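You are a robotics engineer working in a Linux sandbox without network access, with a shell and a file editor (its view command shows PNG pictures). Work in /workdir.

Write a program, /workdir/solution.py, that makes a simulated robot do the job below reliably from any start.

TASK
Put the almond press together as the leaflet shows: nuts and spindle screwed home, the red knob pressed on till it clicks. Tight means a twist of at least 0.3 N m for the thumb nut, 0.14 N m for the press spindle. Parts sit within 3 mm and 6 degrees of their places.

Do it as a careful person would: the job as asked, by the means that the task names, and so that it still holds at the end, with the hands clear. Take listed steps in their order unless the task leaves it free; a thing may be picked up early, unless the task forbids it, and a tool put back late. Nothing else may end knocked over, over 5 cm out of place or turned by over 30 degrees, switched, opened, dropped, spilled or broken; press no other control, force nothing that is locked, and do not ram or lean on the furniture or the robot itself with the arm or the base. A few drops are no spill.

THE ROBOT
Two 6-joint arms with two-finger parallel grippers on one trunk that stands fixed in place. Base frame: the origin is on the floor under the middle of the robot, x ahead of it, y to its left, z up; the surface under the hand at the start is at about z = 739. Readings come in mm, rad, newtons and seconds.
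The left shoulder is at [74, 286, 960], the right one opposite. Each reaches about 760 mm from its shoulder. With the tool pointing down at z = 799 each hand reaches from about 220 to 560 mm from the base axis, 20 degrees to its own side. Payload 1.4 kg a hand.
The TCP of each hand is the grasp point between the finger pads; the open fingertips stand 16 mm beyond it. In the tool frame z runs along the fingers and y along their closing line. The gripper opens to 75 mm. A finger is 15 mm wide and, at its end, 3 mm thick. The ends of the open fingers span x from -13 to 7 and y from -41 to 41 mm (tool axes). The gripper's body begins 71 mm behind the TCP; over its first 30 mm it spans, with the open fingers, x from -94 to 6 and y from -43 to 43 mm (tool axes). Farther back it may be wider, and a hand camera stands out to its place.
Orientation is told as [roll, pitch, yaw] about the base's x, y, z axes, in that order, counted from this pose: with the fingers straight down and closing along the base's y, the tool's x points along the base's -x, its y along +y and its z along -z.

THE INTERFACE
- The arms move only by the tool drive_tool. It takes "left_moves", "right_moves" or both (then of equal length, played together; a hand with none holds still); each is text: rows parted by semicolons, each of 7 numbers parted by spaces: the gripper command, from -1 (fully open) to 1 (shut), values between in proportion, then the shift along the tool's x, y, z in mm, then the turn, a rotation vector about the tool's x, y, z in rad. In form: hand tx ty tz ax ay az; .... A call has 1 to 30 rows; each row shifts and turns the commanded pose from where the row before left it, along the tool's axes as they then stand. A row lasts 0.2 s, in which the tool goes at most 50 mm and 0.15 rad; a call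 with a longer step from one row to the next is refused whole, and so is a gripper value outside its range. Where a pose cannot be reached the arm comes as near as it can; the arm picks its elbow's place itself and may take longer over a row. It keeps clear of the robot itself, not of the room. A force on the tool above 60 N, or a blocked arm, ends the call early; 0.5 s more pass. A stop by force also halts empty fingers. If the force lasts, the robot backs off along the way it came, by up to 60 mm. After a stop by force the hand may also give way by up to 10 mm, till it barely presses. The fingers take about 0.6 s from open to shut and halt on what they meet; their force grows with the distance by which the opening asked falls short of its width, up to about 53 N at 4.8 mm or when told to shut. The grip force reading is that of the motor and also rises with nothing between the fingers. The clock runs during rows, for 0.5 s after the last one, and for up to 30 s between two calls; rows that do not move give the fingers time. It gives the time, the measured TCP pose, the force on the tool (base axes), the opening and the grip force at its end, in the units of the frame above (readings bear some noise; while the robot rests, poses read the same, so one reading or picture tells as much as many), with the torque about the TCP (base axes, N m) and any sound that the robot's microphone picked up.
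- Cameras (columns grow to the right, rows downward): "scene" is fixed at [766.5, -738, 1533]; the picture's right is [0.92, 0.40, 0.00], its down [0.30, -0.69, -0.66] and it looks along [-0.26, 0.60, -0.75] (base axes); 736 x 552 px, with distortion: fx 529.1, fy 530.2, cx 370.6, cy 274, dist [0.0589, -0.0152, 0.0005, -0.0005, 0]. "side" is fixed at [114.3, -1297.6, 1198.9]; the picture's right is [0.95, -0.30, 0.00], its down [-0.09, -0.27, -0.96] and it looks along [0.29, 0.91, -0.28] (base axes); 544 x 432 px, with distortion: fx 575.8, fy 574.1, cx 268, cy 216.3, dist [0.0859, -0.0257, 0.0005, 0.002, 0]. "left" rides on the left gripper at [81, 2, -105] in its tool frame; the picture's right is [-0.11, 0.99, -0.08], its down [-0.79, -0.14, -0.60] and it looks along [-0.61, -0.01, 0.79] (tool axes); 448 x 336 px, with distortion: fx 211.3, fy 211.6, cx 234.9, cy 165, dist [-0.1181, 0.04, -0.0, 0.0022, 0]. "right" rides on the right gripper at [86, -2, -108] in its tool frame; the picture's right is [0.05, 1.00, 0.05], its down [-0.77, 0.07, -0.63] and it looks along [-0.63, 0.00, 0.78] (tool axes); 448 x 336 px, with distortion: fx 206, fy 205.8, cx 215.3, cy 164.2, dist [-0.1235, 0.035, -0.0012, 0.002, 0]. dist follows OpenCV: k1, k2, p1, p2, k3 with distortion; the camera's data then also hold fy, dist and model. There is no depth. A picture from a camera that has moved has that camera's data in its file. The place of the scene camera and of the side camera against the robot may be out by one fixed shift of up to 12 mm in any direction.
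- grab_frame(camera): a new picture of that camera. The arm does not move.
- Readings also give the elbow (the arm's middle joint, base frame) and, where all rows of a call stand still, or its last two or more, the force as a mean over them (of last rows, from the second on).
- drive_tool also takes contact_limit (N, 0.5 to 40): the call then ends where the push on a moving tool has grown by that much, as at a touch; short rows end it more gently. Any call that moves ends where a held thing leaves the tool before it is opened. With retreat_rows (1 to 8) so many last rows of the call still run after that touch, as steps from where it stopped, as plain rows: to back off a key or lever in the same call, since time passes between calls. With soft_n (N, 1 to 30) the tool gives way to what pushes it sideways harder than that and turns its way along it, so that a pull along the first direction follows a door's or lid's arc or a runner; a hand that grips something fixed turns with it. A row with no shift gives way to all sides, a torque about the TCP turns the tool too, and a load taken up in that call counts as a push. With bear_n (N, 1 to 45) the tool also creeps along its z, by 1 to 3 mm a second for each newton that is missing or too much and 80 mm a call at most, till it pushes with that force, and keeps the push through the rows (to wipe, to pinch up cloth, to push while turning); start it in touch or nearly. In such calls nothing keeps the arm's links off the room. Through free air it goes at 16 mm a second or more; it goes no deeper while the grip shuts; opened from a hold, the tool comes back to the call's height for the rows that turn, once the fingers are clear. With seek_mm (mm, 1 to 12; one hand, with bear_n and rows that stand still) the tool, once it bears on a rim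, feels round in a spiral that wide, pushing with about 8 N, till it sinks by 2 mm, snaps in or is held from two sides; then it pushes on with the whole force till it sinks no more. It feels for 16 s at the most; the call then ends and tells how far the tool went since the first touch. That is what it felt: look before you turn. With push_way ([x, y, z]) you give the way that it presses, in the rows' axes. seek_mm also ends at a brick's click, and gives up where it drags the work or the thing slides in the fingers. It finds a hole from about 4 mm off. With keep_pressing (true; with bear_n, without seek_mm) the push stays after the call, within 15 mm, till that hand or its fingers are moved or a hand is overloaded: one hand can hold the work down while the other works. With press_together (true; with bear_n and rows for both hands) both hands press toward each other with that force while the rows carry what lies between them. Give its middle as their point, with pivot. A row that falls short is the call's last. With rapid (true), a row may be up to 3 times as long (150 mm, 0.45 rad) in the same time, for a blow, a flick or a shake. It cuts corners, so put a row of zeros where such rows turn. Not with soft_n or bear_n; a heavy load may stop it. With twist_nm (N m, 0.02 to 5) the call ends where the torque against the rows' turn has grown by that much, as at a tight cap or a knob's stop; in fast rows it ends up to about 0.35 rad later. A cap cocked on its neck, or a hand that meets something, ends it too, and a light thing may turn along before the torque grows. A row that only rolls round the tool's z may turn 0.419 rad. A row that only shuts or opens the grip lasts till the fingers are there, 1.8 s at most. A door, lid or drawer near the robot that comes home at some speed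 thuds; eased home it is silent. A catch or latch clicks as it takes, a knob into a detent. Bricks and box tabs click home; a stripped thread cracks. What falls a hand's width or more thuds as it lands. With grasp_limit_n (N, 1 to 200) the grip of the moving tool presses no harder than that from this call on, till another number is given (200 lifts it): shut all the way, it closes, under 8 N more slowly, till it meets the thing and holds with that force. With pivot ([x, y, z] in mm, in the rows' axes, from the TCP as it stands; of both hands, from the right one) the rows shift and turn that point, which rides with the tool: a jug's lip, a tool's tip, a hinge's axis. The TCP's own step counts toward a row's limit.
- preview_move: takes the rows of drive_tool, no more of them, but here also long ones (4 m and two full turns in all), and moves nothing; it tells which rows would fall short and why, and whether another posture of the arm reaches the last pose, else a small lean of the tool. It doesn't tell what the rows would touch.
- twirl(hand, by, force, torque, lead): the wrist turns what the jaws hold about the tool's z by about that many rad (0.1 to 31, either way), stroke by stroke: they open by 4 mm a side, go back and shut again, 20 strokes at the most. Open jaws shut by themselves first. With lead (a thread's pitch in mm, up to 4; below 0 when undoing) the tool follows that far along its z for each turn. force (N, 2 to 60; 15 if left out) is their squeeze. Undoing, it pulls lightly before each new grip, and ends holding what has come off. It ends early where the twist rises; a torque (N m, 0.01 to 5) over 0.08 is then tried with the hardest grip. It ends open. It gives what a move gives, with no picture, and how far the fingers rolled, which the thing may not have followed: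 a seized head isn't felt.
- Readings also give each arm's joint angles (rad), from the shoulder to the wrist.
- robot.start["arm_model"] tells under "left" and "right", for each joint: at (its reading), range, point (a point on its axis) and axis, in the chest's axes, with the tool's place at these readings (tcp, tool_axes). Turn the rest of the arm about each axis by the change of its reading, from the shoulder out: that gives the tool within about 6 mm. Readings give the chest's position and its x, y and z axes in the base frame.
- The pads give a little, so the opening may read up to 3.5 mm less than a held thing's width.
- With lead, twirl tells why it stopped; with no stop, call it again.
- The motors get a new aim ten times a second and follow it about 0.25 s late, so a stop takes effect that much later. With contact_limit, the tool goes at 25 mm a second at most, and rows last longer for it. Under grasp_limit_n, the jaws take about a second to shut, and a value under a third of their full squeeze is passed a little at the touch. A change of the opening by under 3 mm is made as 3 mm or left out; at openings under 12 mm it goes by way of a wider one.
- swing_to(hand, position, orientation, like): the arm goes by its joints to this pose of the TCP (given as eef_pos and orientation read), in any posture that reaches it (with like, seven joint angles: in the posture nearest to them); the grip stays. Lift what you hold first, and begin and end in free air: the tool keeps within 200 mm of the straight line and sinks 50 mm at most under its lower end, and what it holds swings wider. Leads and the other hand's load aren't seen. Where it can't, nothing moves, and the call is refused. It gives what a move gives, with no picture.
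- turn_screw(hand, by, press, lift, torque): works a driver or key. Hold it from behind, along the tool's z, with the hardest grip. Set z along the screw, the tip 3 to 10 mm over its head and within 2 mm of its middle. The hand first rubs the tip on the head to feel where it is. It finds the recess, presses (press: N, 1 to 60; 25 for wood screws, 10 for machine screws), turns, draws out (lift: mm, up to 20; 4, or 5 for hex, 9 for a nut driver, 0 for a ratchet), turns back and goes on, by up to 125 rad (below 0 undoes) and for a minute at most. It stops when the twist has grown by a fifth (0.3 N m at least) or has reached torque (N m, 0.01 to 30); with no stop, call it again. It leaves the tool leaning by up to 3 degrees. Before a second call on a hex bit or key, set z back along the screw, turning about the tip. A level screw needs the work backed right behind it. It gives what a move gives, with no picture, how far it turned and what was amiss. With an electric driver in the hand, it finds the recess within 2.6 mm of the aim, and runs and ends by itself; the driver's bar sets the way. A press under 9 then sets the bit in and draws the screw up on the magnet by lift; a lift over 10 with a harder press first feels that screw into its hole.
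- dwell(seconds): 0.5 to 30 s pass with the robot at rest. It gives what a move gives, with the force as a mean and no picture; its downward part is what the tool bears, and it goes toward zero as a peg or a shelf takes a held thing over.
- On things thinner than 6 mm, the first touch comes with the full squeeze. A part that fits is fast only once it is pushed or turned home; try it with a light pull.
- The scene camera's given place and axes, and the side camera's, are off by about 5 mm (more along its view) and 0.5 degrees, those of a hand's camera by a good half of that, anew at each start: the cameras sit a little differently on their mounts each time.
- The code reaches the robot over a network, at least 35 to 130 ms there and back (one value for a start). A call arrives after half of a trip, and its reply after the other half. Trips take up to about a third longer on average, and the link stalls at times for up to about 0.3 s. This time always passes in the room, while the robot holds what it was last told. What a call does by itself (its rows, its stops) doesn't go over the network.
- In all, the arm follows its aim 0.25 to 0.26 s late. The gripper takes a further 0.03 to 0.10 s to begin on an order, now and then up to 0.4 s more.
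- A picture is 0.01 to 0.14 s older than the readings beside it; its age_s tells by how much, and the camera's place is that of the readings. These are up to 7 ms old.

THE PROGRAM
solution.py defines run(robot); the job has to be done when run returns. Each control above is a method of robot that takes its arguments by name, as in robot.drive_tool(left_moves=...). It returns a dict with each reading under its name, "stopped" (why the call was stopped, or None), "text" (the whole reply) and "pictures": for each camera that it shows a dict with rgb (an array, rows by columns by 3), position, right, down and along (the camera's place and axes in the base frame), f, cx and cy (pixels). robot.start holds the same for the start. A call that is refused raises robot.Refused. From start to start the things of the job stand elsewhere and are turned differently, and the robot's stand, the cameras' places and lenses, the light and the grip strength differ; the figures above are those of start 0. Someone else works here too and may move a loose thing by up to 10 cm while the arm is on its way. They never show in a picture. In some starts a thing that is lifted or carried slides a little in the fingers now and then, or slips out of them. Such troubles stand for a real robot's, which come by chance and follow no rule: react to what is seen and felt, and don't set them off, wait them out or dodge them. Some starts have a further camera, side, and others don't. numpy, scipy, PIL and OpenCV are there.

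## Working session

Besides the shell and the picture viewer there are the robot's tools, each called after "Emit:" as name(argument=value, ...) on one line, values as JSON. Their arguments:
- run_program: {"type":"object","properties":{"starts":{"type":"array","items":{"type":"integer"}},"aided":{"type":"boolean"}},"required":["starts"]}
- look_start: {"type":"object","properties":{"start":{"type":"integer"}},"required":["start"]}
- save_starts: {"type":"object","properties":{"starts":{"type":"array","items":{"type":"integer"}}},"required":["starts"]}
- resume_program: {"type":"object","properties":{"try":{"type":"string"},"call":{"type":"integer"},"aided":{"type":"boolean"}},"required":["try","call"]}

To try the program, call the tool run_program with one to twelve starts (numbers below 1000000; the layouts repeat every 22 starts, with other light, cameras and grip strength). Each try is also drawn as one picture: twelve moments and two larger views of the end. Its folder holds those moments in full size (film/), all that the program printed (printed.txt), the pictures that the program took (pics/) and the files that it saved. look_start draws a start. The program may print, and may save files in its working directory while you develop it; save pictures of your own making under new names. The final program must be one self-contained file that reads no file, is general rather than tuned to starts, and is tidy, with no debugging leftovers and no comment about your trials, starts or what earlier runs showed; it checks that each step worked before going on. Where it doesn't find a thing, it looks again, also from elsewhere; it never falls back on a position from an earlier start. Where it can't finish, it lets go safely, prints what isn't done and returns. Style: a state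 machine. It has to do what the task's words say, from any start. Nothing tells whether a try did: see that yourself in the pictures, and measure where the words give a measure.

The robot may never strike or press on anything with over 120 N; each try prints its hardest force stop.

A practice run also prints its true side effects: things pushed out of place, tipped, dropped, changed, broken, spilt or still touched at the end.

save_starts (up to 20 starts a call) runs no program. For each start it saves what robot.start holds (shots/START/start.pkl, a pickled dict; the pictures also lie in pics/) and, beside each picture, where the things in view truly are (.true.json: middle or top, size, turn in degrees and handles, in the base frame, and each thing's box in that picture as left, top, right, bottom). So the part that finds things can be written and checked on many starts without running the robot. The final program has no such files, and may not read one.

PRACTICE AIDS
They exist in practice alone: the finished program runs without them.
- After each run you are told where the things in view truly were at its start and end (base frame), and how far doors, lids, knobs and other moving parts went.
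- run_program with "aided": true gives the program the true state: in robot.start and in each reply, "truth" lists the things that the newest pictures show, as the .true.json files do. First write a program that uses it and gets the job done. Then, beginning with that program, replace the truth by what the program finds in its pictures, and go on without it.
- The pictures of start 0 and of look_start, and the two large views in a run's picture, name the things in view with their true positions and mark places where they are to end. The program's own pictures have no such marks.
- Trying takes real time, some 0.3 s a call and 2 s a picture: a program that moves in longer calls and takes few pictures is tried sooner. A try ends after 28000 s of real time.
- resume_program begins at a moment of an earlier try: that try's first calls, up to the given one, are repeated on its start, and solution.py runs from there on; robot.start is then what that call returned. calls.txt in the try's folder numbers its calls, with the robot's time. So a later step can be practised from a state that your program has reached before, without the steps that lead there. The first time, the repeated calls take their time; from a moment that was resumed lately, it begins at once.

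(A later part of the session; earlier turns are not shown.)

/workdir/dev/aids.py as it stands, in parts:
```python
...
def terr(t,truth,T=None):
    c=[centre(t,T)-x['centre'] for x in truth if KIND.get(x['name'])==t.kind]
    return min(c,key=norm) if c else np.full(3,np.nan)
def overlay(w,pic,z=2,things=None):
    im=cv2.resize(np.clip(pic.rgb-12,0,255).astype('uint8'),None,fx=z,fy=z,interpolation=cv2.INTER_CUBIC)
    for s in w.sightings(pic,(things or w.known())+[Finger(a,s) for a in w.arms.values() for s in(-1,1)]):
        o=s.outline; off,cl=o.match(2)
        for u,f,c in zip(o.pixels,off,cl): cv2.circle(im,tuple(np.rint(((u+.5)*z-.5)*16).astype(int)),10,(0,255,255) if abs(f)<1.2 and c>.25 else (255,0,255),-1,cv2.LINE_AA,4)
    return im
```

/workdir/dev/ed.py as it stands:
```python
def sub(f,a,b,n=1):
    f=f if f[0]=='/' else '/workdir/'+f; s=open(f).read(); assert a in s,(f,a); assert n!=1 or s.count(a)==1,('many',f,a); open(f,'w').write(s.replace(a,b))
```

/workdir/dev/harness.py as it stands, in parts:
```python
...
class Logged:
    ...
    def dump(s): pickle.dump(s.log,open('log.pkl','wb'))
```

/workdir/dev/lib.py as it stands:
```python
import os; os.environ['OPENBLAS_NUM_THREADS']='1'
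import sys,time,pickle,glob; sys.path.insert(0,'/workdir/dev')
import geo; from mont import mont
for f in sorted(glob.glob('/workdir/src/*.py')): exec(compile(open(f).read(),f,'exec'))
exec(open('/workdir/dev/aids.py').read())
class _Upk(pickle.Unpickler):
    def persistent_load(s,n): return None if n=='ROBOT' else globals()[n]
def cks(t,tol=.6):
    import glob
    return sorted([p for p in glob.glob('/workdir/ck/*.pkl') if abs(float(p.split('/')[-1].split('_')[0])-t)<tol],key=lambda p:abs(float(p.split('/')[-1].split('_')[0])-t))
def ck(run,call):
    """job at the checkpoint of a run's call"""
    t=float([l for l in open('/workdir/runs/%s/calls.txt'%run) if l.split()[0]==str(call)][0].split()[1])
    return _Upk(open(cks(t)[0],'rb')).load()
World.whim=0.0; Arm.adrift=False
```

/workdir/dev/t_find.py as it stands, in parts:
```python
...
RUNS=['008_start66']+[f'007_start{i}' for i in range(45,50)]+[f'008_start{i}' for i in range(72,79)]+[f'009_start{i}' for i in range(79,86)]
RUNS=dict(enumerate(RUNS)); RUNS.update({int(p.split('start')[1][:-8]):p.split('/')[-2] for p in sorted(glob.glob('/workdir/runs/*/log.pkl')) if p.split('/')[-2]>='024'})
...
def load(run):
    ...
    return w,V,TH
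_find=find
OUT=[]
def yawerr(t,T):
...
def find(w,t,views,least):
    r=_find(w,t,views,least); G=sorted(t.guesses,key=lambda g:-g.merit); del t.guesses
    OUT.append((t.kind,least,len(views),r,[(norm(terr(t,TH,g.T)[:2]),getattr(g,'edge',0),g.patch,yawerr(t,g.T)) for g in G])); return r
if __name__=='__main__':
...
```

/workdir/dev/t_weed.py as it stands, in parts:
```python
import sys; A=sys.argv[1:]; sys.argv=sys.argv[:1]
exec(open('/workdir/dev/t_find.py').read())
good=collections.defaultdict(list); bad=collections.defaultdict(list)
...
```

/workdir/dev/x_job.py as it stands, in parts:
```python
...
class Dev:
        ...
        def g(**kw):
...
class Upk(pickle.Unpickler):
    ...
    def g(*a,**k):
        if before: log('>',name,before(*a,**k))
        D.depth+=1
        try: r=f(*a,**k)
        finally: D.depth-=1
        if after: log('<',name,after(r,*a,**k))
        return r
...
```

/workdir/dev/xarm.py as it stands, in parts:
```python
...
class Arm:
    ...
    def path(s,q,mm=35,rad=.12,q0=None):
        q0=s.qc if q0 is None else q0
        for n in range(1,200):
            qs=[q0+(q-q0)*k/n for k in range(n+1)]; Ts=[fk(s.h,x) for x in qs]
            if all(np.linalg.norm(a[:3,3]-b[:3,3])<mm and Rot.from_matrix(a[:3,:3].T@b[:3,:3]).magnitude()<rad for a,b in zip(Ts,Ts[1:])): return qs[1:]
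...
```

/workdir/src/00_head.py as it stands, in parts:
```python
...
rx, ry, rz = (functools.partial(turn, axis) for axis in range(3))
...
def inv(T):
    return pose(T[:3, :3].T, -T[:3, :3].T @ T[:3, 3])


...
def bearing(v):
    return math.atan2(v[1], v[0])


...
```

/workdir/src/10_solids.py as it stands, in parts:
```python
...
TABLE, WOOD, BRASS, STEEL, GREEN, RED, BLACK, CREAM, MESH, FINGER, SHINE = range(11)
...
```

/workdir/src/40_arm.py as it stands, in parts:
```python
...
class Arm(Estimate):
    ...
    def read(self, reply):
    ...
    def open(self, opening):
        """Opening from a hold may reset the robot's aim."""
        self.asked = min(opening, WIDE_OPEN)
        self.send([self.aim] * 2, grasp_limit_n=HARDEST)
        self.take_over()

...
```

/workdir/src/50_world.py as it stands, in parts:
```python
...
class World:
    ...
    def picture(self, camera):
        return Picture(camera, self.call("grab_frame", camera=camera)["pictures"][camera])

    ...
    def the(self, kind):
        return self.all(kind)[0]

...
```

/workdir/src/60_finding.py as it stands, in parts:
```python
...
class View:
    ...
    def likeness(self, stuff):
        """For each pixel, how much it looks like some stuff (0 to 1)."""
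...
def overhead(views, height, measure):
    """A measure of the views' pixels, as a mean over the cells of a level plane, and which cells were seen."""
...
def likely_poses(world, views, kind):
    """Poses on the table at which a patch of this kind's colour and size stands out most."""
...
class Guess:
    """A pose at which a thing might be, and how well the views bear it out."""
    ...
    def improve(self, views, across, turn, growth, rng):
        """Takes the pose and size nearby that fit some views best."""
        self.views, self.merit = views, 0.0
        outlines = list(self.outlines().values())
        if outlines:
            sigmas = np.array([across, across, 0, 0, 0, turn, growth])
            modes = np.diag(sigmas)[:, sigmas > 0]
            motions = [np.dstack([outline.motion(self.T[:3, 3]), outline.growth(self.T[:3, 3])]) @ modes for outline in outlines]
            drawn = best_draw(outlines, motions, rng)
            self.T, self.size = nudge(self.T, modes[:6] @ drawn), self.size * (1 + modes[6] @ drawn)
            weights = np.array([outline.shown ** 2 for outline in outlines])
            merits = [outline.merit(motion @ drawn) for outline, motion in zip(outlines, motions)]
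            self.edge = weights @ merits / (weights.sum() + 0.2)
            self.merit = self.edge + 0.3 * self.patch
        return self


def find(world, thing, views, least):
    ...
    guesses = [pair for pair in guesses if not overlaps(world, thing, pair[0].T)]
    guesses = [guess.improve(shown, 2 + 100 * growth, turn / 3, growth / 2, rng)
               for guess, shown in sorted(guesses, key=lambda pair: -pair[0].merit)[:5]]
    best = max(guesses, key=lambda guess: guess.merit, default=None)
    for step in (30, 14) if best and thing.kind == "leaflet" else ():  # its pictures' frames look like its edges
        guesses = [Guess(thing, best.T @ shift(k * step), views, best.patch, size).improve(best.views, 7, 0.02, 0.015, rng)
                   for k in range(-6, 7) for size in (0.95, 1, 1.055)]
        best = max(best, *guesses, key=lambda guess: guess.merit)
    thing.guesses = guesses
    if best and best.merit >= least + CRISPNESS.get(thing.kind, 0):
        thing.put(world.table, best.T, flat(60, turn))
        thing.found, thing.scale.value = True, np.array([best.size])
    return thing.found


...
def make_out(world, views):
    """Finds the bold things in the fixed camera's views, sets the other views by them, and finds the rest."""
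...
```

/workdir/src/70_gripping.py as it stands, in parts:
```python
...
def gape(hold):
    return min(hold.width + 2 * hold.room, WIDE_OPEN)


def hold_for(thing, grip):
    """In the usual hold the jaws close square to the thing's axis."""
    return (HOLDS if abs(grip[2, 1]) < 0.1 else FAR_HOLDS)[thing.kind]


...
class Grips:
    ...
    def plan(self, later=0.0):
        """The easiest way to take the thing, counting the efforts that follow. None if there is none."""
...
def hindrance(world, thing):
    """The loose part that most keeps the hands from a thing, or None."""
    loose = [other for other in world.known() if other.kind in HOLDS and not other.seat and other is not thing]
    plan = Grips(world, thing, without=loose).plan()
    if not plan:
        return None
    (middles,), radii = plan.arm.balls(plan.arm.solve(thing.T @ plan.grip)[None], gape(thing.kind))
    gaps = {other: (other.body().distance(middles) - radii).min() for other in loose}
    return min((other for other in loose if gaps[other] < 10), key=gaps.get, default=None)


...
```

```bash
cd /workdir && cat src/55_routes.py src/80_arranging.py src/82_raking.py; python3 -m pyflakes --version; python3 -m pylint --version
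```

```text
# ---------------------------------------------------------------- getting about

class Space:
    """What one arm has to keep clear of, now or (`alone`) once the other has made way."""

    def __init__(self, arm, but=(), extra=(), alone=False):
        world, other = arm.world, arm.world.other(arm)
        self.arm, self.level = arm, world.level
        things = [thing.body() for thing in world.known() if thing not in but and thing is not arm.held]
        self.berths = {**dict.fromkeys([*things, *world.walls, *extra], 0), STAND: 12,
                       **dict.fromkeys(other.bodies(parked(other) if alone else None), 25)}

    def gaps(self, middles, radii, table=True):
        """For each set of balls, its least distance to anything, up to 40 mm."""
        gaps = np.minimum(middles[..., 2] - table * self.level, radii + 40)
        for body, berth in self.berths.items():
            near = norm(middles - body.middle) < body.extent + berth + gaps
            if near.any():
                gaps[near] = np.minimum(gaps[near], body.distance(middles[near]) - berth)
        return (gaps - radii).min(-1)

    def clearance(self, path, opening=None):
        """The same for the arm, with what it holds, at each of some joint angles."""
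        arm = self.arm
        gaps = self.gaps(*arm.balls(path, arm.opening if opening is None else opening))
        if arm.held:
            cargo = arm.held.body(arm.held.value).skin()
            gaps = np.minimum(gaps, self.gaps(apply(arm.tool_at(path), cargo), np.zeros(len(cargo))))
        return gaps


def roomy(arm, q):
    """Whether joint angles leave some room to their limits."""
    motor = q - arm.value[OFFSET]
    return ((motor > JOINT_LOW + [0.06, 0.06, 0.14, 0.06, 0.06, 0.08]) & (motor < JOINT_HIGH - 0.06)).all(-1)


def tucked(bearing_out, roll=0.0):
    """Joint angles with the hand drawn in, high above everything on the table."""
    return np.array([bearing_out, -0.3, 1.78, 1.3, 0.0, roll])


def raised(q, by):
    return np.clip(q + by * np.array([0, -1, 0.35, 0.65, 0, 0]), JOINT_LOW + 0.05, JOINT_HIGH - 0.05)


def paced(side, corners):
    """A path through joint angles, one point for each row, and how far (mm) the hand has come at each."""
    fine = np.vstack([np.linspace(a, b, 12) for a, b in zip(corners, corners[1:])])
    T, points, _ = forward(side, fine)
    turning = norm(np.diff(T[:, :3, :3], axis=0).reshape(-1, 9)) / math.sqrt(2)
    steps = np.max([norm(np.diff(T[:, :3, 3], axis=0)), norm(np.diff(points[:, 3], axis=0)), 250 * turning,
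                    250 * abs(np.diff(fine, axis=0)).max(1)], axis=0)
    lengths = np.concatenate([[0], np.cumsum(steps)])
    come = lengths[-1] * eased(3 + int(lengths[-1] / 21))
    return np.column_stack([np.interp(come, lengths, joint) for joint in fine.T]), come


def route(arm, goal, margin=25.0):
    """The shortest path found to some joint angles that keeps clear, or None."""
    space, start, rng = Space(arm), arm.q, arm.world.rng

    def ways_out(q):
        lifts = [[raised(q, by)] for by in (0.12, 0.25, 0.45, 0.7)]
        return [[], *lifts, *(lift + [tucked(q[0], q[5])] for lift in [[], lifts[1]])]

    ways = [[start, *out, *back[::-1], goal] for out in ways_out(start) for back in ways_out(goal)]
    ways.sort(key=lambda way: norm(np.diff(way, axis=0) * [2, 2, 1.5, 1, 1, 0.3]).sum())
    for _ in range(80):
        corners = [raised(q + rng.normal(0, 0.2, 6), rng.uniform(0, 0.7)) for q in (start, goal)]
        ways.append([start, *corners, goal])
    first, last = space.clearance(np.array([start, goal]))
    best, least_lack = None, 12.0
    for way in ways:
        path, come = paced(arm.side, way)
        gaps = space.clearance(path)
        lack = (np.minimum(margin, np.minimum(first + 0.2 * come, last + 0.2 * (come[-1] - come))) - gaps).max()
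        if lack < least_lack and gaps.min() > min(first - 1, last - 1, 6):
            best, least_lack = path, lack
            if lack < 2:
                break
    return best


def travel(arm, goal):
    if abs(goal - arm.q).max() > 0.015:
        path = route(arm, goal)
        if path is None:
            raise Trouble(f"no clear way for the {arm.side} arm")
        arm.follow(path)


def parked(arm, outward=0.6):
    """Joint angles with the hand drawn in, and the arm turned `outward` as far as the walls let it."""
    goals = np.array([tucked(angle * np.sign(SHOULDER[arm.side][1])) for angle in np.linspace(-0.2, outward, 5)])
    middles, radii = arm.balls(goals, WIDE_OPEN)
    free = [all((wall.distance(balls) > radii + 70).all() for wall in arm.world.walls) for balls in middles]
    return goals[max(sum(free) - 1, 0)]


def tuck(arm, outward=0.6):
    goal = parked(arm, outward)
    if abs(goal - arm.q).max() > 0.08:
        travel(arm, goal)


def make_way(arm):
    """Gets the other arm out of this one's way, if need be after this one has got out of the other's."""
    try:
        tuck(arm.world.other(arm))
    except Trouble:
        tuck(arm)
        tuck(arm.world.other(arm))
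# ---------------------------------------------------------------- making room and bringing things within reach

FINISHED_PRESS = [*SHAPES["base"][:2], Round(MESH, 49, BLOCK_Z, 135, at=(0, AXIS_Y)),
                  box(GREEN, (-94, 94), (AXIS_Y - 16, AXIS_Y + 16), (BLOCK_Z, ROD_Z)),
                  Round(STEEL, 14, ROD_Z, 265, at=(0, AXIS_Y))]
THREADS = np.array([(0, AXIS_Y, 0), (-ROD_X, AXIS_Y, 0), (ROD_X, AXIS_Y, 0)])
BASE_CORNERS = np.array([(x, y, 0) for x in (-95, 95) for y in (-95, 95)])
ELBOW_ROOM = np.vstack([BASE_CORNERS, [(x, -168, 0) for x in (-15, 15)]])  # with the hand that brings the cup


def site_margins(world, sites):
    """By how many mm the base, at each of some poses, has its threads under an upright hand, stands on the table,
    and keeps off the robot's stand."""
    threads, corners, room = (apply(sites, world.size * points) for points in (THREADS, BASE_CORNERS, ELBOW_ROOM))
    reach = np.array([arm.reach(threads) for arm in world.arms.values()])
    turnable = np.minimum([395, 440, 440] - reach, reach - 200).max(0)
    return np.array([turnable.min(-1), world.top.inside(corners).min(-1) + 48, room[..., 0].min(-1) - 175])


def off_line(points, a, b):
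    """Level distance of points from the line between two others."""
    points, way = (points - a)[..., :2], (b - a)[:2]
    return norm(points - np.clip(points @ way / (way @ way), 0, 1)[..., None] * way)


def lane_gaps(base, sites, points):
    """How near the base comes to some points, by stage of its straight way and by site."""
    places = apply(inv(base.T), points)[:, :2]
    ways = np.linspace(0, 1, 12)[:, None, None] * apply(inv(base.T), sites[:, :3, 3])[:, :2]
    return abs(places - ways[:, :, None]).max(-1) - 95 * base.scale.value[0]


def choose_site(world):
    """Where the base is best drawn to, and the parts that are in its way."""
    base = world.the("base")
    if any(tube.seat for tube in world.all("tube")) or (world.the("cup").seat and site_margins(world, base.T).min() > -25):
        return base.T, []
    spots = CELLS[::3, ::3].reshape(-1, 2)
    sites = pose(base.T[:3, :3], np.column_stack([spots, np.full(len(spots), base.at[2])]))
    sites = np.concatenate([some[site_margins(world, some).min(0) > least] for some, least in ((base.T[None], 0), (sites, 15))])
    threads, ways = apply(sites, THREADS), norm(sites[:, :3, 3] - base.at)
    far_reach = np.max([arm.reach(threads[:, 0]) for arm in world.arms.values()], axis=0)
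    costs, in_way = 0.003 * ways + 3.0 * (ways > 0) + 0.012 * np.maximum(far_reach - 440, 0), {}
    costs += np.maximum([60, 48, 35] - site_margins(world, sites).T, 0) @ [0.025, 0.05, 0.03]
    for thing in world.known():
        if thing.kind not in ("base", "tube") and not thing.seat:
            skin = thing.body().skin()
            gaps = lane_gaps(base, sites, skin).min(-1)
            blocks = (gaps < np.minimum(gaps[0] - 1, 22)).any(0)
            if thing.kind in HOLDS:
                arm = min(world.arms.values(), key=lambda arm: arm.reach(skin).min())
                under_arm = off_line(threads, SHOULDER[arm.side], thing.at).min(-1) < np.where(ways > 0, 105, 85)
                costs += blocks + 0.5 * np.clip(1 - gaps[-1] / 70, 0, 1) + 6 * under_arm * (arm.reach(skin).min() > 660)
                in_way[thing] = blocks
            else:
                costs += 30 * blocks + 2 * np.clip(1 - gaps[-1] / 90, 0, 1)
    if not len(costs) or costs.min() > 30:
        raise Trouble("there is no place for the base within reach")
    return sites[costs.argmin()], [thing for thing, blocks in in_way.items() if blocks[costs.argmin()]]


def free_places(world, thing, site, count):
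    """Poses for a thing on the table, with room about them and off the base's way to its site; and their drawbacks."""
    base, cells = world.the("base"), CELLS[:140:2, ::2]
    points = np.column_stack([cells.reshape(-1, 2), np.full(cells[..., 0].size, world.level + 8)])
    room = np.min([lane_gaps(base, site[None], points).min((0, 1)) - 10, world.top.inside(points) + 20, points[:, 0] - 160,
                   *(other.body().distance(points) for other in world.known() if other is not thing)], axis=0)
    reach = np.min([arm.reach(points) for arm in world.arms.values()], axis=0)
    spots = world.rng.permutation(points[(room > 35) & (abs(reach - 380) < 130)])[:12 * count]
    places = pose(rz(world.rng.uniform(0, 2 * PI, len(spots))), spots - 8 * UP) @ resting(thing)
    index = np.rint((apply(places, thing.body(np.eye(4)).skin())[..., :2] - cells[0, 0]) / (2 * CELL)).astype(int)
    gaps = room[np.ravel_multi_index(index.T, cells.shape[:2], mode="clip")].min(0)
    order = np.argsort(-np.minimum(gaps, 45), kind="stable")[:count]
    order = order[gaps[order] > 15]
    return places[order], 20 / np.minimum(gaps[order], 80) + 0.0005 * norm(spots[order] - thing.at)


def spare_places(arm):
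    """Poses at which the held thing may be got rid of."""
    return free_places(arm.world, arm.held, arm.world.the("base").T, 300)[0]


def resting(thing):
    return SPINDLE_LYING if thing.kind == "spindle" else np.eye(4)


def plan_relay(world, ways, site, seat=None):
    """A plan to take a thing, and a pose to set it down at from which it can go on to its seat. None if there is none."""
    thing = ways.thing
    places, drawbacks = free_places(world, thing, site, 30 if len(ways.turns) > 1 else 40 if thing.kind == "pan" else 400)
    if not len(places):
        return None
    there = ways.efforts(places[:, None] @ ways.turns, 35, [Body(FINISHED_PRESS, site, world.size)]).min(2)
    bringing = (ways.taking.min(1)[:, None] + there).min((0, 2))
    onward = (there + (ways.fitting(seat)[:, None] if seat else 0)).min((0, 2))
    best = (bringing + np.minimum(onward, 30 + 0.01 * norm(places[:, :3, 3] - site[:3, 3])) + drawbacks).argmin()
    plan = ways.plan(there[:, best])
    return plan and (plan, places[best])


def handles(world):
    """Grips on the base's pins and rods: the tool's pose in its frame, the width held, and how badly it steers."""
    size = world.size
    for toward, tilt in () if world.the("cup").seat else itertools.product((-PI / 2, PI / 2), TILTS):
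        yield grip_pose(size * np.array([0, -18.9, BLOCK_Z + 0.7]), toward, tilt), 34.2, 0.0
    for rod, toward, tilt, z in itertools.product(THREADS[1:], ALL_ROUND, TILTS, (115, 135, 155)):
        yield grip_pose(size * (rod + z * UP), toward, tilt), 7.6, 2 + 0.01 * z


def drag(world, site):
    """Draws the base over the table to its site."""
    base = world.the("base")
    poses, widths, drawbacks = (np.array(column) for column in zip(*handles(world)))
    plans = []
    for arm, width in itertools.product(world.arms.values(), set(widths)):
        spaces = Space(arm, alone=True), Space(arm, but=[base], extra=[base.body(site)], alone=True)
        costs = drawbacks[widths == width] + sum(effort(space, T @ poses[widths == width], 30 if width > 20 else 70, width + 18)
                                                 for space, T in zip(spaces, (base.T, site)))
        plans.append((costs.min(), width, arm, poses[widths == width][costs.argmin()]))
    cost, width, arm, grip = min(plans, key=lambda plan: plan[0])
    if cost == np.inf:
        raise Trouble("neither hand can take hold of the base")
    rise = 30 if width > 20 else 70
    make_way(arm)
    arm.asked = WIDE_OPEN
    travel(arm, arm.solve(shift(z=rise) @ base.T @ grip))
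    if not still_there(world, arm.side, base):
        search(world, base)
        return
    arm.asked = width + 18
    grasp(arm, base.T @ grip, rise - 8, width * world.size, HARDEST)
    pull = 3.0
    for length in (20, 30, *[55] * 9):
        way = gap(base.T, site) * [1, 1, 0, 0, 0, 1]
        if norm(way[:3]) < 10:
            break
        step, before = np.array([*way[:3] * min(1, length / norm(way[:3])), 0, 0, np.clip(way[5], -0.15, 0.15)]), arm.T
        arm.follow(arm.line(nudge(base.T, step) @ grip, 30.0), wrench=np.array([*pull * unit(step[:3]) - 2 * UP, 0, 0, 0]))
        moved = gap(before, arm.T) * [1, 1, 0, 0, 0, 0]
        pull = np.clip(pull + 0.13 * (step - moved)[:3] @ unit(step[:3]), 0, 15)
        base.correct(moved)
        base.loosen(base.play(arm.T[:3, 3], flat(2, 0.15)))
        measure(world, ["scene"], [base])
    arm.relax()
    arm.open(width + 18)
    withdraw(arm, rise)
    if not still_there(world, arm.side, base):
        search(world, base)
# ---------------------------------------------------------------- drawing in what lies too far off to grip

# Where a fingertip may be laid on a part: the ends of a line in the part's axes, how high its top is above them,
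# and by how much (rad) it turns when pulled a mm across that line there.
BACKS = {"yoke": ([(-85, 0, 0), (85, 0, 0)], 12.5, [-0.004, 0.004]), "spindle": ([(0, 0, 14), (0, 0, 40)], 4, [0.01, 0.007]),
         **{kind: (np.zeros((2, 3)), top, [0, 0]) for kind, top in
            (("knob", 14.5), ("cap", 12.5), ("nut", 15.5), ("sieve", 19.8))}}
FINGERTIP = np.array([0.5, 0.0, 14.0])
BEARING_DOWN = 4.0  # N

Pull = collections.namedtuple("Pull", "cost arm tool way outcome")


def pulls(arm, thing, count):
    """Random pulls at a thing: the tool's first pose, its way and the thing's last pose."""
    world, outward = arm.world, bearing(thing.at - SHOULDER[arm.side])
    draw = functools.partial(world.rng.uniform, size=count)
    ends, top, rates = BACKS[thing.kind]
    (first, last), shares = apply(thing.T, world.size * np.array(ends)), draw(0, 1)
    spots, bearings = first + shares[:, None] * (last - first) + world.size * top * UP, draw(-PI, PI)
    if thing.kind == "spindle":
        spots += 8 * heading(outward)
        bearings = bearing(last - first) + PI * (bearings > 0) + draw(-0.15, 0.15)
    ways = draw(30, 110)[:, None] * rz(bearings)[:, :, 0]
    turns = rz(np.interp(shares, [0, 1], rates) * np.cross(unit(last - first), ways)[:, 2])
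    R = hand_axes(outward + draw(-0.4, 0.4), draw(0.2, 1.05), np.sign(draw(-1, 1)) * draw(1.3, 1.6))
    return pose(R, spots - R @ FINGERTIP), ways, pose(turns, spots + ways) @ pose(p=-spots) @ thing.T


def remoteness(thing, places):
    """How far out a wrist has to go for a thing at some poses. For a long thing the hand can lean only along it."""
    middles = apply(places, [[0, 0, 62.5 * (thing.kind == "spindle")]])[:, 0]
    outward = np.array([(middles - shoulder) * [1, 1, 0] for shoulder in SHOULDER.values()])
    along = places[:, :3, 0] if thing.kind == "yoke" else unit(outward)
    return (norm(outward) - 150 * abs((unit(outward) * along).sum(-1))).min(0)


def plan_pulls(arm, thing):
    """The pulls that an arm can make with nothing in its way."""
    body, space = Body(SHAPES[thing.kind], thing.T, arm.world.size), Space(arm, but=[thing], alone=True)
    tools, ways, outcomes = pulls(arm, thing, 12000)
    q = arm.solve(np.array([pose(p=way) @ tools for way in (5 * UP, ways / 2, ways, 30 * UP)]))
    far, (far_now,) = (np.maximum(remoteness(thing, places), 440) for places in (outcomes, thing.T[None]))
    able = np.flatnonzero(roomy(arm, q).all(0) & (far <= far_now))[:800]
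    if not len(able):
        return []
    middles, radii = arm.balls(q[:, able].reshape(-1, 6), 0.0)
    clear = np.minimum(space.gaps(middles, radii, table=False), (middles[..., 2] - radii)[:, radii > 9].min(1) - space.level)
    clear = clear.reshape(4, -1).min(0)
    fouls = (body.distance(np.vstack(middles[:len(able)])).reshape(-1, len(radii)) < radii).any(1)
    skin = thing.body(np.eye(4)).skin()
    now, then = apply(thing.T, skin)[None], apply(outcomes[able], skin)
    room = [space.gaps(points, np.zeros(len(skin)), table=False) for points in (now, (now + then) / 2, then)]
    costs = 0.03 * far[able] + 30 / np.clip(clear, 1, 25) + 60 / np.maximum(room[2], 1) + 1 / q[0, able, 2]
    free = ~fouls & (clear > 7) & (np.minimum(room[1], room[2]) > min(room[0][0] - 1, 15))
    return [Pull(cost, arm, tools[i], ways[i], outcomes[i]) for cost, i in zip(costs[free], able[free])]


def best_pull(world, ways):
    """Of the pulls at a thing, the one after which it is most easily gripped."""
    thing = ways.thing
    plans = sorted((plan for arm in world.arms.values() if thing.kind in BACKS for plan in plan_pulls(arm, thing)),
                   key=lambda plan: plan.cost)
    if not plans:
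        raise Trouble(f"the {thing.kind} is out of reach")
    plans = plans[:5] + plans[5::1 + len(plans) // 20]
    efforts = ways.efforts(np.array([plan.outcome for plan in plans])[:, None] @ ways.turns, 35).min((0, 2, 3))
    return plans[(np.minimum(efforts, 5) + [plan.cost for plan in plans]).argmin()]


def draw_in(world, thing, plan):
    """Lays the shut fingertips on a thing and slides it to a handier place."""
    arm, planned = plan.arm, thing.T
    make_way(arm)
    arm.asked = WIDE_OPEN
    travel(arm, arm.solve(shift(z=30) @ plan.tool))
    if still_there(world, arm.side, thing):
        T, outcome = (thing.T @ inv(planned) @ T for T in (plan.tool, plan.outcome))
        wrench = np.array([*BEARING_DOWN * (0.4 * unit(plan.way) - UP), 0, 0, 0])
        arm.shut(HARDEST)
        arm.move(shift(z=8) @ T, speed=25.0, within=3.0)
        arm.follow(arm.line(T, 8.0), wrench=wrench * [0, 0, 1, 0, 0, 0])
        arm.follow(arm.through([pose(p=share * plan.way) @ T for share in eased(28)]), wrench=wrench)
        withdraw(arm, 35)
        thing.put(world.table, outcome, np.zeros(6))
    search(world, thing)
python3.13: No module named pyflakes
python3.13: No module named pylint
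```

```bash
cd /workdir && cat dev/x_job.py dev/hooks.py dev/s.sh dev/l.sh; df -h /workdir | tail -1; du -sh runs ck
```

```text
import sys,os,time,pickle,traceback,re; sys.path.insert(0,'/workdir/dev')
exec(open('/workdir/dev/aids.py').read())
np.set_printoptions(precision=1,suppress=True,linewidth=200)
USUAL=re.compile(r'^(t:|left_|right_|chest |left joints allow|right joints allow)')
class D: n=0; last=None; lastn=0; truth={}; pending=[]; w=None; f=None; depth=0; job=None; ov=True
def log(*a): print('%4d %5.0f'%(D.n,D.last['t']),' '*D.depth+' '.join(str(x) for x in a),file=D.f,flush=True)
SURVEY=[]
class Dev:
    def __init__(s,r): s.r=r; s.start=r.start; s.Refused=r.Refused
    def __getattr__(s,name):
        f=getattr(s.r,name)
        def g(**kw):
            if name!='grab_frame': flush()
            try: r=f(**kw)
            except s.Refused as e: log('REFUSED',name,e); raise
            D.n+=1
            if D.n<=30 and s.start['t']==0:
                SURVEY.append((name,kw,r))
                if D.n==30: pickle.dump([('start',{},s.start)]+SURVEY,open('log.pkl','wb')); SURVEY.clear()
            if name!='grab_frame':
                D.last,D.lastn=r,D.n
                odd=[l for l in r['text'].splitlines() if l.strip() and not USUAL.match(l) and not ('out of reach' in l and 'grasp_limit_n' in kw)]
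                if odd: log('[%s]'%name,' | '.join(odd)[:400])
            if r.get('truth'):
                new={}
                for t in r['truth']: new.setdefault(t['name'],[]).append(dict(t,n=D.n))
                for k,v in new.items(): D.truth[k]=v+[o for o in sorted(D.truth.get(k,[]),key=lambda o:-min(math.dist(o['centre'],x['centre']) for x in v))][:max(0,len(D.truth.get(k,[]))-len(v))]
            return r
        return g
def flush():
    for n,p in D.pending:
        if D.ov and D.w.known(): cv2.imwrite('ov%04d_%s.jpg'%(n,p.camera),overlay(D.w,p)[...,::-1])
    D.pending=[]
def key(r): return '%.1f_%s'%(r['t'],'_'.join('%.0f'%x for x in [*r['left_eef_pos'],*r['right_eef_pos']]))
def true_of(t):
    c=[x for v in D.truth.values() for x in v if KIND.get(x['name'])==t.kind]
    return min(c,key=lambda x:math.dist(x['centre'],centre(t))) if c else None
def err(t):
    x=true_of(t); return centre(t)-x['centre'] if x else np.full(3,np.nan)
def tell(t,ref=None):
    x=true_of(t); ref=ref or D.w.the('base')
    s='%s at %s lean %.1f'%(t.kind,t.at.round(),np.degrees(lean(t.T)))
    if x: s+=' | relerr %s tilt %s yaw %s/%.0f%s'%(err(t)-(err(ref) if ref is not t else 0),x['tilt'],x['yaw'],np.degrees(bearing(t.T[:3,0])),'' if x['n']>=D.lastn else ' STALE')
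    return s
class Pk(pickle.Pickler):
    def persistent_id(s,o):
        if isinstance(o,Dev): return 'ROBOT'
        if isinstance(o,type) and globals().get(o.__name__) is o and o.__module__==Job.__module__: return o.__name__
class Upk(pickle.Unpickler):
    def persistent_load(s,n): return D.robot if n=='ROBOT' else globals()[n]
def wrapf(owner,name,after=None,before=None):
    f=owner[name] if isinstance(owner,dict) else getattr(owner,name)
    def g(*a,**k):
        if before: log('>',name,before(*a,**k))
        D.depth+=1
        try: r=f(*a,**k)
        finally: D.depth-=1
        if after: log('<',name,after(r,*a,**k))
        return r
    g.__name__=name
    if isinstance(owner,dict): owner[name]=g
    else: setattr(owner,name,g)
_picture=World.picture
def picture(s,c):
    p=_picture(s,c); D.pending.append((D.n,p)); return p
World.picture=picture
def force(a): return 'F %s M %s'%(np.array(D.last[a.side+'_ft_force']),D.last[a.side+'_wrist_torque'])
G=globals()
exec(open('/workdir/dev/hooks.py').read())
def run(robot):
    D.f=open('dev.log','w'); D.robot=R=Dev(robot); D.last=robot.start
    if robot.start['t']>0:
        import glob
        vec=lambda k:np.array([float(x) for x in k.split('_')]); me=vec(key(robot.start))
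        path=min(glob.glob('/workdir/ck/*.pkl'),key=lambda p:norm((vec(p.split('/')[-1][:-4])-me)*[3,1,1,1,1,1,1]))
        job,D.n,D.truth=Upk(open(path,'rb')).load(); D.lastn=D.n; job.world.read(robot.start); log('RESUME',path,key(robot.start)); refresh(job)
    else: job=Job(R)
    D.w,D.job=job.world,job
    try:
        while job.state:
            flush(); w=job.world; w.reply={k:v for k,v in w.reply.items() if k!='pictures'}
            path='/workdir/ck/%s.pkl'%key(D.last)
            if D.n and not os.path.exists(path): Pk(open(path,'wb')).dump((job,D.lastn,D.truth))
            log('== %s %s (ck %d) cpu %.0f'%(job.state.__name__,job.thing.kind if job.thing else '',D.lastn,time.process_time()))
            if stop_at(job): break
            job.step()
    except Exception: log(traceback.format_exc()); print(traceback.format_exc()[-300:])
    for c in ('left','right','scene'): job.world.picture(c)
    flush(); log('END')
    for t in job.world.known():
        if t.seat: log(tell(t),'seat off',t.at-t.seat.pose()[:3,3],true_of(t) and true_of(t)['foot_top_z'])
def off(f): return 'off %s h %.1f %s'%((f.thing.at-f.seat.pose()[:3,3])[:2],f.height(),force(f.arm))
wrapf(G,'survey',lambda r,w,*a,**k:'size %.3f level %.1f '%(w.size,w.level)+tell(w.the('base')))
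wrapf(G,'choose_site',lambda r,w:(r[0][:2,3],[t.kind for t in r[1]]))
wrapf(G,'still_there',lambda r,w,c,t:(r,tell(t),'size %.3f level %.1f'%(w.size,w.level)))
wrapf(World,'track',lambda r,w,p,t,d:(t.kind,r and round(r,2)))
wrapf(G,'measure',lambda r,w,c,ts:' '.join('%s %.2f'%(t.kind,q) for t,q in r.items())+(' '+tell(ts[0]) if len(ts)==1 else ''))
wrapf(G,'grasp',lambda r,a,T,*x:'%s miss %s open %.1f tilt %.0f q %s %s'%(a.side,gap(a.T,T)[:3],a.opening,180-np.degrees(lean(T)),a.q,force(a)))
wrapf(Arm,'move',lambda r,a,T,**k:gap(a.T,T)*[1,1,1,57,57,57])
wrapf(G,'carry',lambda r,a,T:tell(a.held)+' q %s'%a.q)
wrapf(G,'search',lambda r,w,t:tell(t),lambda w,t:t.kind)
wrapf(G,'look_at',lambda r,a,p,*x,**k:(r,'dist %.0f'%norm(a.camera.T[:3,3]-p)))
wrapf(Fitting,'watch',lambda r,f:off(f)+' '+tell(f.thing,f.seat.host))
for n in ('line_up','dip','lower'): wrapf(Fitting,n,lambda r,f,*a:off(f))
def truez(t):
    x=true_of(t); b=true_of(D.w.the('base')); return 'true %s yaw %s tilt %s base %s %s'%(x['foot_top_z'],x['yaw'],x['tilt'],b['centre'][:2],b['yaw']) if x else ''
wrapf(Screwing,'stroke',lambda r,s,*a:'left %.1f %s'%(s.left(),truez(s.thing)))
TW=[]
_tw=Screwing.twist
def tw(s): TW.append('%.2f'%_tw(s)); return _tw(s)
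Screwing.twist=tw
wrapf(Screwing,'tighten',lambda r,s:'%.2f left %.1f %s\n%d '%(r,s.left(),truez(s.thing),D.n)+' '.join(TW.pop(0) for _ in list(TW)))
wrapf(G,'press_on',lambda r,w,t:(r,truez(t)))
def refresh(job):
    for a in job.world.arms.values(): a.__dict__.setdefault('push',np.zeros(6))
    job.seats=[Seat(job.world,k,h,p,d) for k,h,p,d in STEPS][len(STEPS)-len(job.seats):]
def stop_at(job): return False
wrapf(G,'inspect',lambda r,w,t,c:(r,t.seat.holds(t),'miss',gap(t.seat.nearest(t),t.T)*[1,1,1,57,57,57],tell(t,t.seat.host)))
wrapf(G,'draw_in',lambda r,w,t,p:'want %s'%p.outcome[:2,3],lambda w,t,p:'%s %s way %s tilt %.0f'%(tell(t),p.arm.side,p.way,180-np.degrees(lean(p.tool))))
wrapf(G,'set_down',lambda r,a,t:tell(D.job.thing))
wrapf(Job,'recover',None,lambda j:'TROUBLE %s'%j.trouble)
def _sceneq(j):
    w=j.world; p=w.picture('scene'); sv=w.belief.save(); q=w.anchor(p); w.belief.restore(sv)
    return 'SQ '+' '.join('%s:%.2f:%.0f'%(t.kind,v,norm((err(t)-err(w.the('base')))[:2])) for t,v in q.items() if not t.seat)
wrapf(G,'weed',lambda r,w,v:'missing %s wrong %s'%([t.kind for t in missing(w)],[t.kind for t in w.known() if norm(err(t)[:2])>25]))
#!/bin/bash
# s.sh RUNPREFIX: summary of troubles, tighten values
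for d in /workdir/runs/$1*; do echo "## $(basename $d)"; grep "TROUBLE\|> search\|< draw_in\|heard\|Traceback" $d/dev.log | sed -E 's/ +/ /g; s/> recover TROUBLE/!/; s/; the commanded.*//; s/stopped in row [0-9]+ \([a-z ]*\): //' | cut -c1-110 | awk '{k=$0; sub(/^ *[0-9]+ +[0-9]+/,"",k); if(k!=p) print $1 k; p=k}' | head -${2:-16} | tr '\n' '|'; echo; grep "< tighten" $d/dev.log | awk '{printf "T %s left %s; ",$5,$7}'; echo "pecks: $(awk '/== fit/{if(n)printf "%s:%d ",k,n; k=$5; n=0} /< dip/{n++} END{printf "%s:%d",k,n}' $d/dev.log)"; done
#!/bin/bash
# l.sh RUN [from-call] [to-call]: compact log
awk -v a=${2:-0} -v b=${3:-99999} '($1+0>=a && $1+0<=b) || /Trouble|Error/' /workdir/runs/$1*/dev.log | grep -v '^ *File\|^ *[~^]\|< measure.*cup\|track\|== choose\|SQ \|< move\|choose_site\|== make_room\|look_at' | sed -E 's/ M \[[^]]*\]//; s/ at \[[^]]*\]//; s/ yaw [-0-9.]+\/[-0-9]+//; s/ +/ /g; s/\[ /[/g; s/cpu [0-9]+//; s/, .size.*//' | cut -c1-170
/dev/vda        252G   56G   26G  69% /
2.4G	runs
50G	ck
```

```bash
cd /workdir && rm -f ck/*.pkl && python3 - <<'E'
import sys; sys.path.insert(0,'dev')
from ed import sub
sub('src/70_gripping.py','gape(thing.kind))','gape(hold_for(thing, plan.grip)))')
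sub('src/60_finding.py','    thing.guesses = guesses\n','')
sub('src/60_finding.py','''            self.edge = weights @ merits / (weights.sum() + 0.2)
            self.merit = self.edge + 0.3 * self.patch
''','''            self.merit = weights @ merits / (weights.sum() + 0.2) + 0.3 * self.patch
''')
sub('dev/t_find.py','''    r=_find(w,t,views,least); G=sorted(t.guesses,key=lambda g:-g.merit); del t.guesses
''','''    GS.clear(); r=_find(w,t,views,least); G=sorted(set(GS if t.kind=='leaflet' else GS[-5:]),key=lambda g:-g.merit)
''')
sub('dev/t_find.py','''_find=find
''','''_find=find; GS=[]; _imp=Guess.improve
def imp(s,*a): _imp(s,*a); s.edge=s.merit-.3*s.patch; GS.append(s); return s
Guess.improve=imp
''')
E
cat > /tmp/t1.py <<'E'
import sys; sys.argv=['x']
exec(open('/workdir/dev/t_find.py').read())
w,V,TH=pickle.load(open('/workdir/cache/d96.pkl','rb'))
print([t for t in TH if 'leaflet' in t['name']])
L=w.the('leaflet'); print(L.T[:3,3],np.degrees(bearing(L.T[:3,0])))
ims=[overlay(w,V[0].picture,1)]
L.found=False
for p,T in likely_poses(w,V,'leaflet'): print(round(float(p),2),T[:2,3],np.degrees(bearing(T[:3,0])).round(),terr(L,TH,T))
like,seen=overhead(V,0,lambda v:v.likeness(CREAM))
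o=np.dstack([255*like,255*like,100*seen]).astype('uint8'); o=cv2.resize(o,(736,356))
cv2.imwrite('/workdir/v/a.png',np.vstack(ims+[o])[...,::-1])
E
python3 /tmp/t1.py
```

```text
[{'name': 'almond press leaflet', 'centre': [621.0, 543.0, 873.0], 'size': [446.0, 204.0, 282.0], 'yaw': -78.0, 'tilt': 0, 'foot_top_z': [732.0, 1014.0]}]
[576.12 398.56 731.86] -90.96660323733788
0.28 [485.17 585.12] -86.0 [-37.98  48.96  -5.25]
0.29 [485.52 581.47] -83.0 [-38.12  50.42  -5.25]
0.28 [491.06 572.84] -80.0 [-33.34  46.88  -5.25]
0.27 [491.79 564.25] -77.0 [-33.63  43.32  -5.25]
0.25 [507.71 490.71] -74.0 [-19.   -25.26  -5.25]
0.22 [508.81 482.21] -71.0 [-19.44 -28.85  -5.25]
0.21 [545.1  343.78] -68.0 [  15.04 -162.48   -5.25]
```

View /workdir/v/a.png

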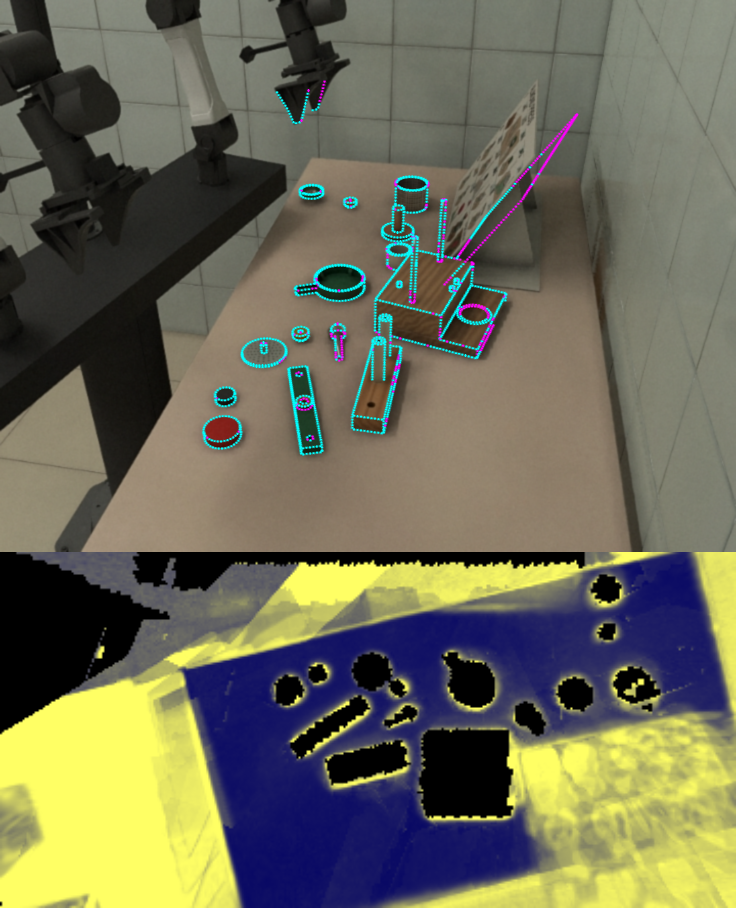

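```bash
cd /workdir && cat > /tmp/t1.py <<'E'
import sys; ids=list(map(int,sys.argv[1:])); sys.argv=['x']
exec(open('/workdir/dev/t_find.py').read())
for i in ids:
    w,V,TH=load(RUNS[i]); w2=pickle.load(open(f'/workdir/cache/d{i if i!=96 else 8}.pkl','rb'))[0]; ref=w2.the('leaflet').T
    f0=_find
    class Stop(Exception): pass
    def find(w,t,views,least):
        if t.kind=='leaflet':
            w.robot=None
            for v in views: v.picture.slope_cache={}
            pickle.dump((w,views,ref,w2.the('leaflet').scale.value[0]),open(f'/workdir/cache/l{i}.pkl','wb'))
            P=sorted(likely_poses(w,views,'leaflet'),key=lambda p:-p[0])
            print(i,'ref rel top: yaw %.1f dist %.0f'%(np.degrees(bearing(ref[:3,0])-w.top.yaw)+90,(ref[:2,3]@rz(w.top.yaw)[:2,:2])[0]-w.top.near),[(round(float(p),2),*(inv(ref)@T)[:2,3].round().tolist(),round(np.degrees(bearing((inv(ref)@T)[:3,0])))) for p,T in P[:3]],flush=True); raise Stop
        return f0(w,t,views,least)
    try: make_out(w,V)
    except Stop: pass
E
(python3 /tmp/t1.py 114 91 94 95 96 104 107 0 1 2 3 4 5 6 7 8 > /tmp/a.txt &  python3 /tmp/t1.py 110 112 115 117 126 9 10 11 12 13 14 15 16 17 18 19 > /tmp/b.txt; wait); cat /tmp/a.txt /tmp/b.txt
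```

```text
114 ref rel top: yaw 0.8 dist 459 [(0.32, 11.0, -21.0, 5), (0.31, 7.0, -21.0, 2), (0.31, 19.0, -26.0, 8)]
91 ref rel top: yaw -0.8 dist 490 [(0.29, 9.0, -17.0, 4), (0.28, 17.0, -21.0, 7), (0.27, 5.0, -12.0, 1)]
94 ref rel top: yaw -1.3 dist 480 [(0.32, 6.0, -20.0, 1), (0.31, 14.0, -20.0, 4), (0.31, -2.0, -14.0, -2)]
95 ref rel top: yaw 1.5 dist 482 [(0.42, 10.0, -18.0, 4), (0.41, 17.0, -23.0, 7), (0.4, 7.0, -13.0, 1)]
96 ref rel top: yaw -1.4 dist 388 [(0.22, -62.0, -1.0, -5), (0.22, -52.0, 2.0, -2), (0.2, -121.0, 1.0, -8)]
104 ref rel top: yaw -3.1 dist 476 [(0.43, -1.0, -28.0, 0), (0.43, 3.0, -33.0, 3), (0.42, -9.0, -28.0, -3)]
107 ref rel top: yaw 5.2 dist 476 [(0.42, 3.0, -22.0, 1), (0.42, -2.0, -27.0, -2), (0.41, 12.0, -23.0, 4)]
0 ref rel top: yaw 0.7 dist 470 [(0.4, 3.0, -22.0, -1), (0.4, -6.0, -22.0, -4), (0.39, 7.0, -22.0, 2)]
1 ref rel top: yaw -0.6 dist 453 [(0.31, 36.0, -26.0, 7), (0.3, 31.0, -22.0, 4), (0.3, 43.0, -35.0, 10)]
2 ref rel top: yaw 0.9 dist 466 [(0.46, 11.0, -17.0, 2), (0.46, 14.0, -22.0, 5), (0.45, 7.0, -17.0, -1)]
3 ref rel top: yaw -0.6 dist 482 [(0.35, 2.0, -14.0, 4), (0.35, -1.0, -10.0, 1), (0.33, 11.0, -19.0, 7)]
4 ref rel top: yaw 0.2 dist 469 [(0.31, -100.0, -22.0, -9), (0.31, -92.0, -29.0, -6), (0.3, 14.0, -20.0, 6)]
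5 ref rel top: yaw 5.0 dist 467 [(0.4, -86.0, -15.0, -8), (0.39, -126.0, -10.0, -11), (0.39, -51.0, -20.0, -5)]
6 ref rel top: yaw -0.8 dist 473 [(0.32, 1.0, -23.0, 1), (0.31, 9.0, -24.0, 4), (0.3, -3.0, -23.0, -2)]
7 ref rel top: yaw -0.0 dist 476 [(0.36, 21.0, -16.0, 6), (0.36, 29.0, -21.0, 9), (0.34, 12.0, -15.0, 3)]
8 ref rel top: yaw -0.4 dist 387 [(0.21, -116.0, -10.0, -6), (0.21, -67.0, -10.0, -3), (0.2, -115.0, -10.0, -9)]
110 ref rel top: yaw 0.5 dist 468 [(0.39, 1.0, -20.0, -1), (0.39, -7.0, -20.0, -4), (0.38, 5.0, -20.0, 2)]
112 ref rel top: yaw 0.7 dist 470 [(0.46, 5.0, -21.0, 2), (0.46, 2.0, -21.0, -1), (0.45, 19.0, -22.0, 5)]
115 ref rel top: yaw 4.4 dist 467 [(0.4, -2.0, -25.0, -1), (0.39, -6.0, -25.0, -4), (0.38, 7.0, -29.0, 2)]
117 ref rel top: yaw 2.1 dist 481 [(0.42, 11.0, -21.0, 4), (0.42, 20.0, -22.0, 7), (0.41, 3.0, -16.0, 1)]
126 ref rel top: yaw -6.0 dist 483 [(0.44, 10.0, -29.0, 3), (0.44, 18.0, -29.0, 6), (0.43, 1.0, -24.0, 0)]
9 ref rel top: yaw 0.9 dist 493 [(0.38, 20.0, -24.0, 5), (0.37, 17.0, -30.0, 2), (0.36, 4.0, -32.0, -1)]
10 ref rel top: yaw 1.2 dist 482 [(0.4, 9.0, -20.0, 2), (0.39, 1.0, -20.0, -1), (0.38, 13.0, -20.0, 5)]
11 ref rel top: yaw -0.4 dist 476 [(0.38, -34.0, -32.0, -6), (0.37, -21.0, -33.0, -3), (0.37, 8.0, -33.0, 0)]
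12 ref rel top: yaw -4.1 dist 463 [(0.3, 19.0, -19.0, 4), (0.3, 15.0, -14.0, 1), (0.28, 22.0, -23.0, 7)]
13 ref rel top: yaw 0.5 dist 467 [(0.43, -42.0, -37.0, -4), (0.42, -45.0, -31.0, -7), (0.41, -33.0, -33.0, -1)]
14 ref rel top: yaw 1.7 dist 473 [(0.39, 13.0, -16.0, 1), (0.38, 4.0, -21.0, -2), (0.38, 16.0, -21.0, 4)]
15 ref rel top: yaw -2.5 dist 469 [(0.31, -2.0, -9.0, 0), (0.3, 2.0, -9.0, 3), (0.29, -6.0, -9.0, -3)]
16 ref rel top: yaw -6.4 dist 480 [(0.46, 7.0, -25.0, 3), (0.45, -2.0, -25.0, 0), (0.45, 15.0, -25.0, 6)]
17 ref rel top: yaw 0.4 dist 484 [(0.35, 11.0, -20.0, 6), (0.35, 3.0, -19.0, 3), (0.33, -1.0, -19.0, 0)]
18 ref rel top: yaw 1.5 dist 468 [(0.38, 22.0, -30.0, 2), (0.37, 18.0, -30.0, -1), (0.37, 27.0, -25.0, 5)]
19 ref rel top: yaw 4.1 dist 500 [(0.42, -27.0, -25.0, -1), (0.42, -17.0, -22.0, 2), (0.41, -37.0, -29.0, -4)]
```

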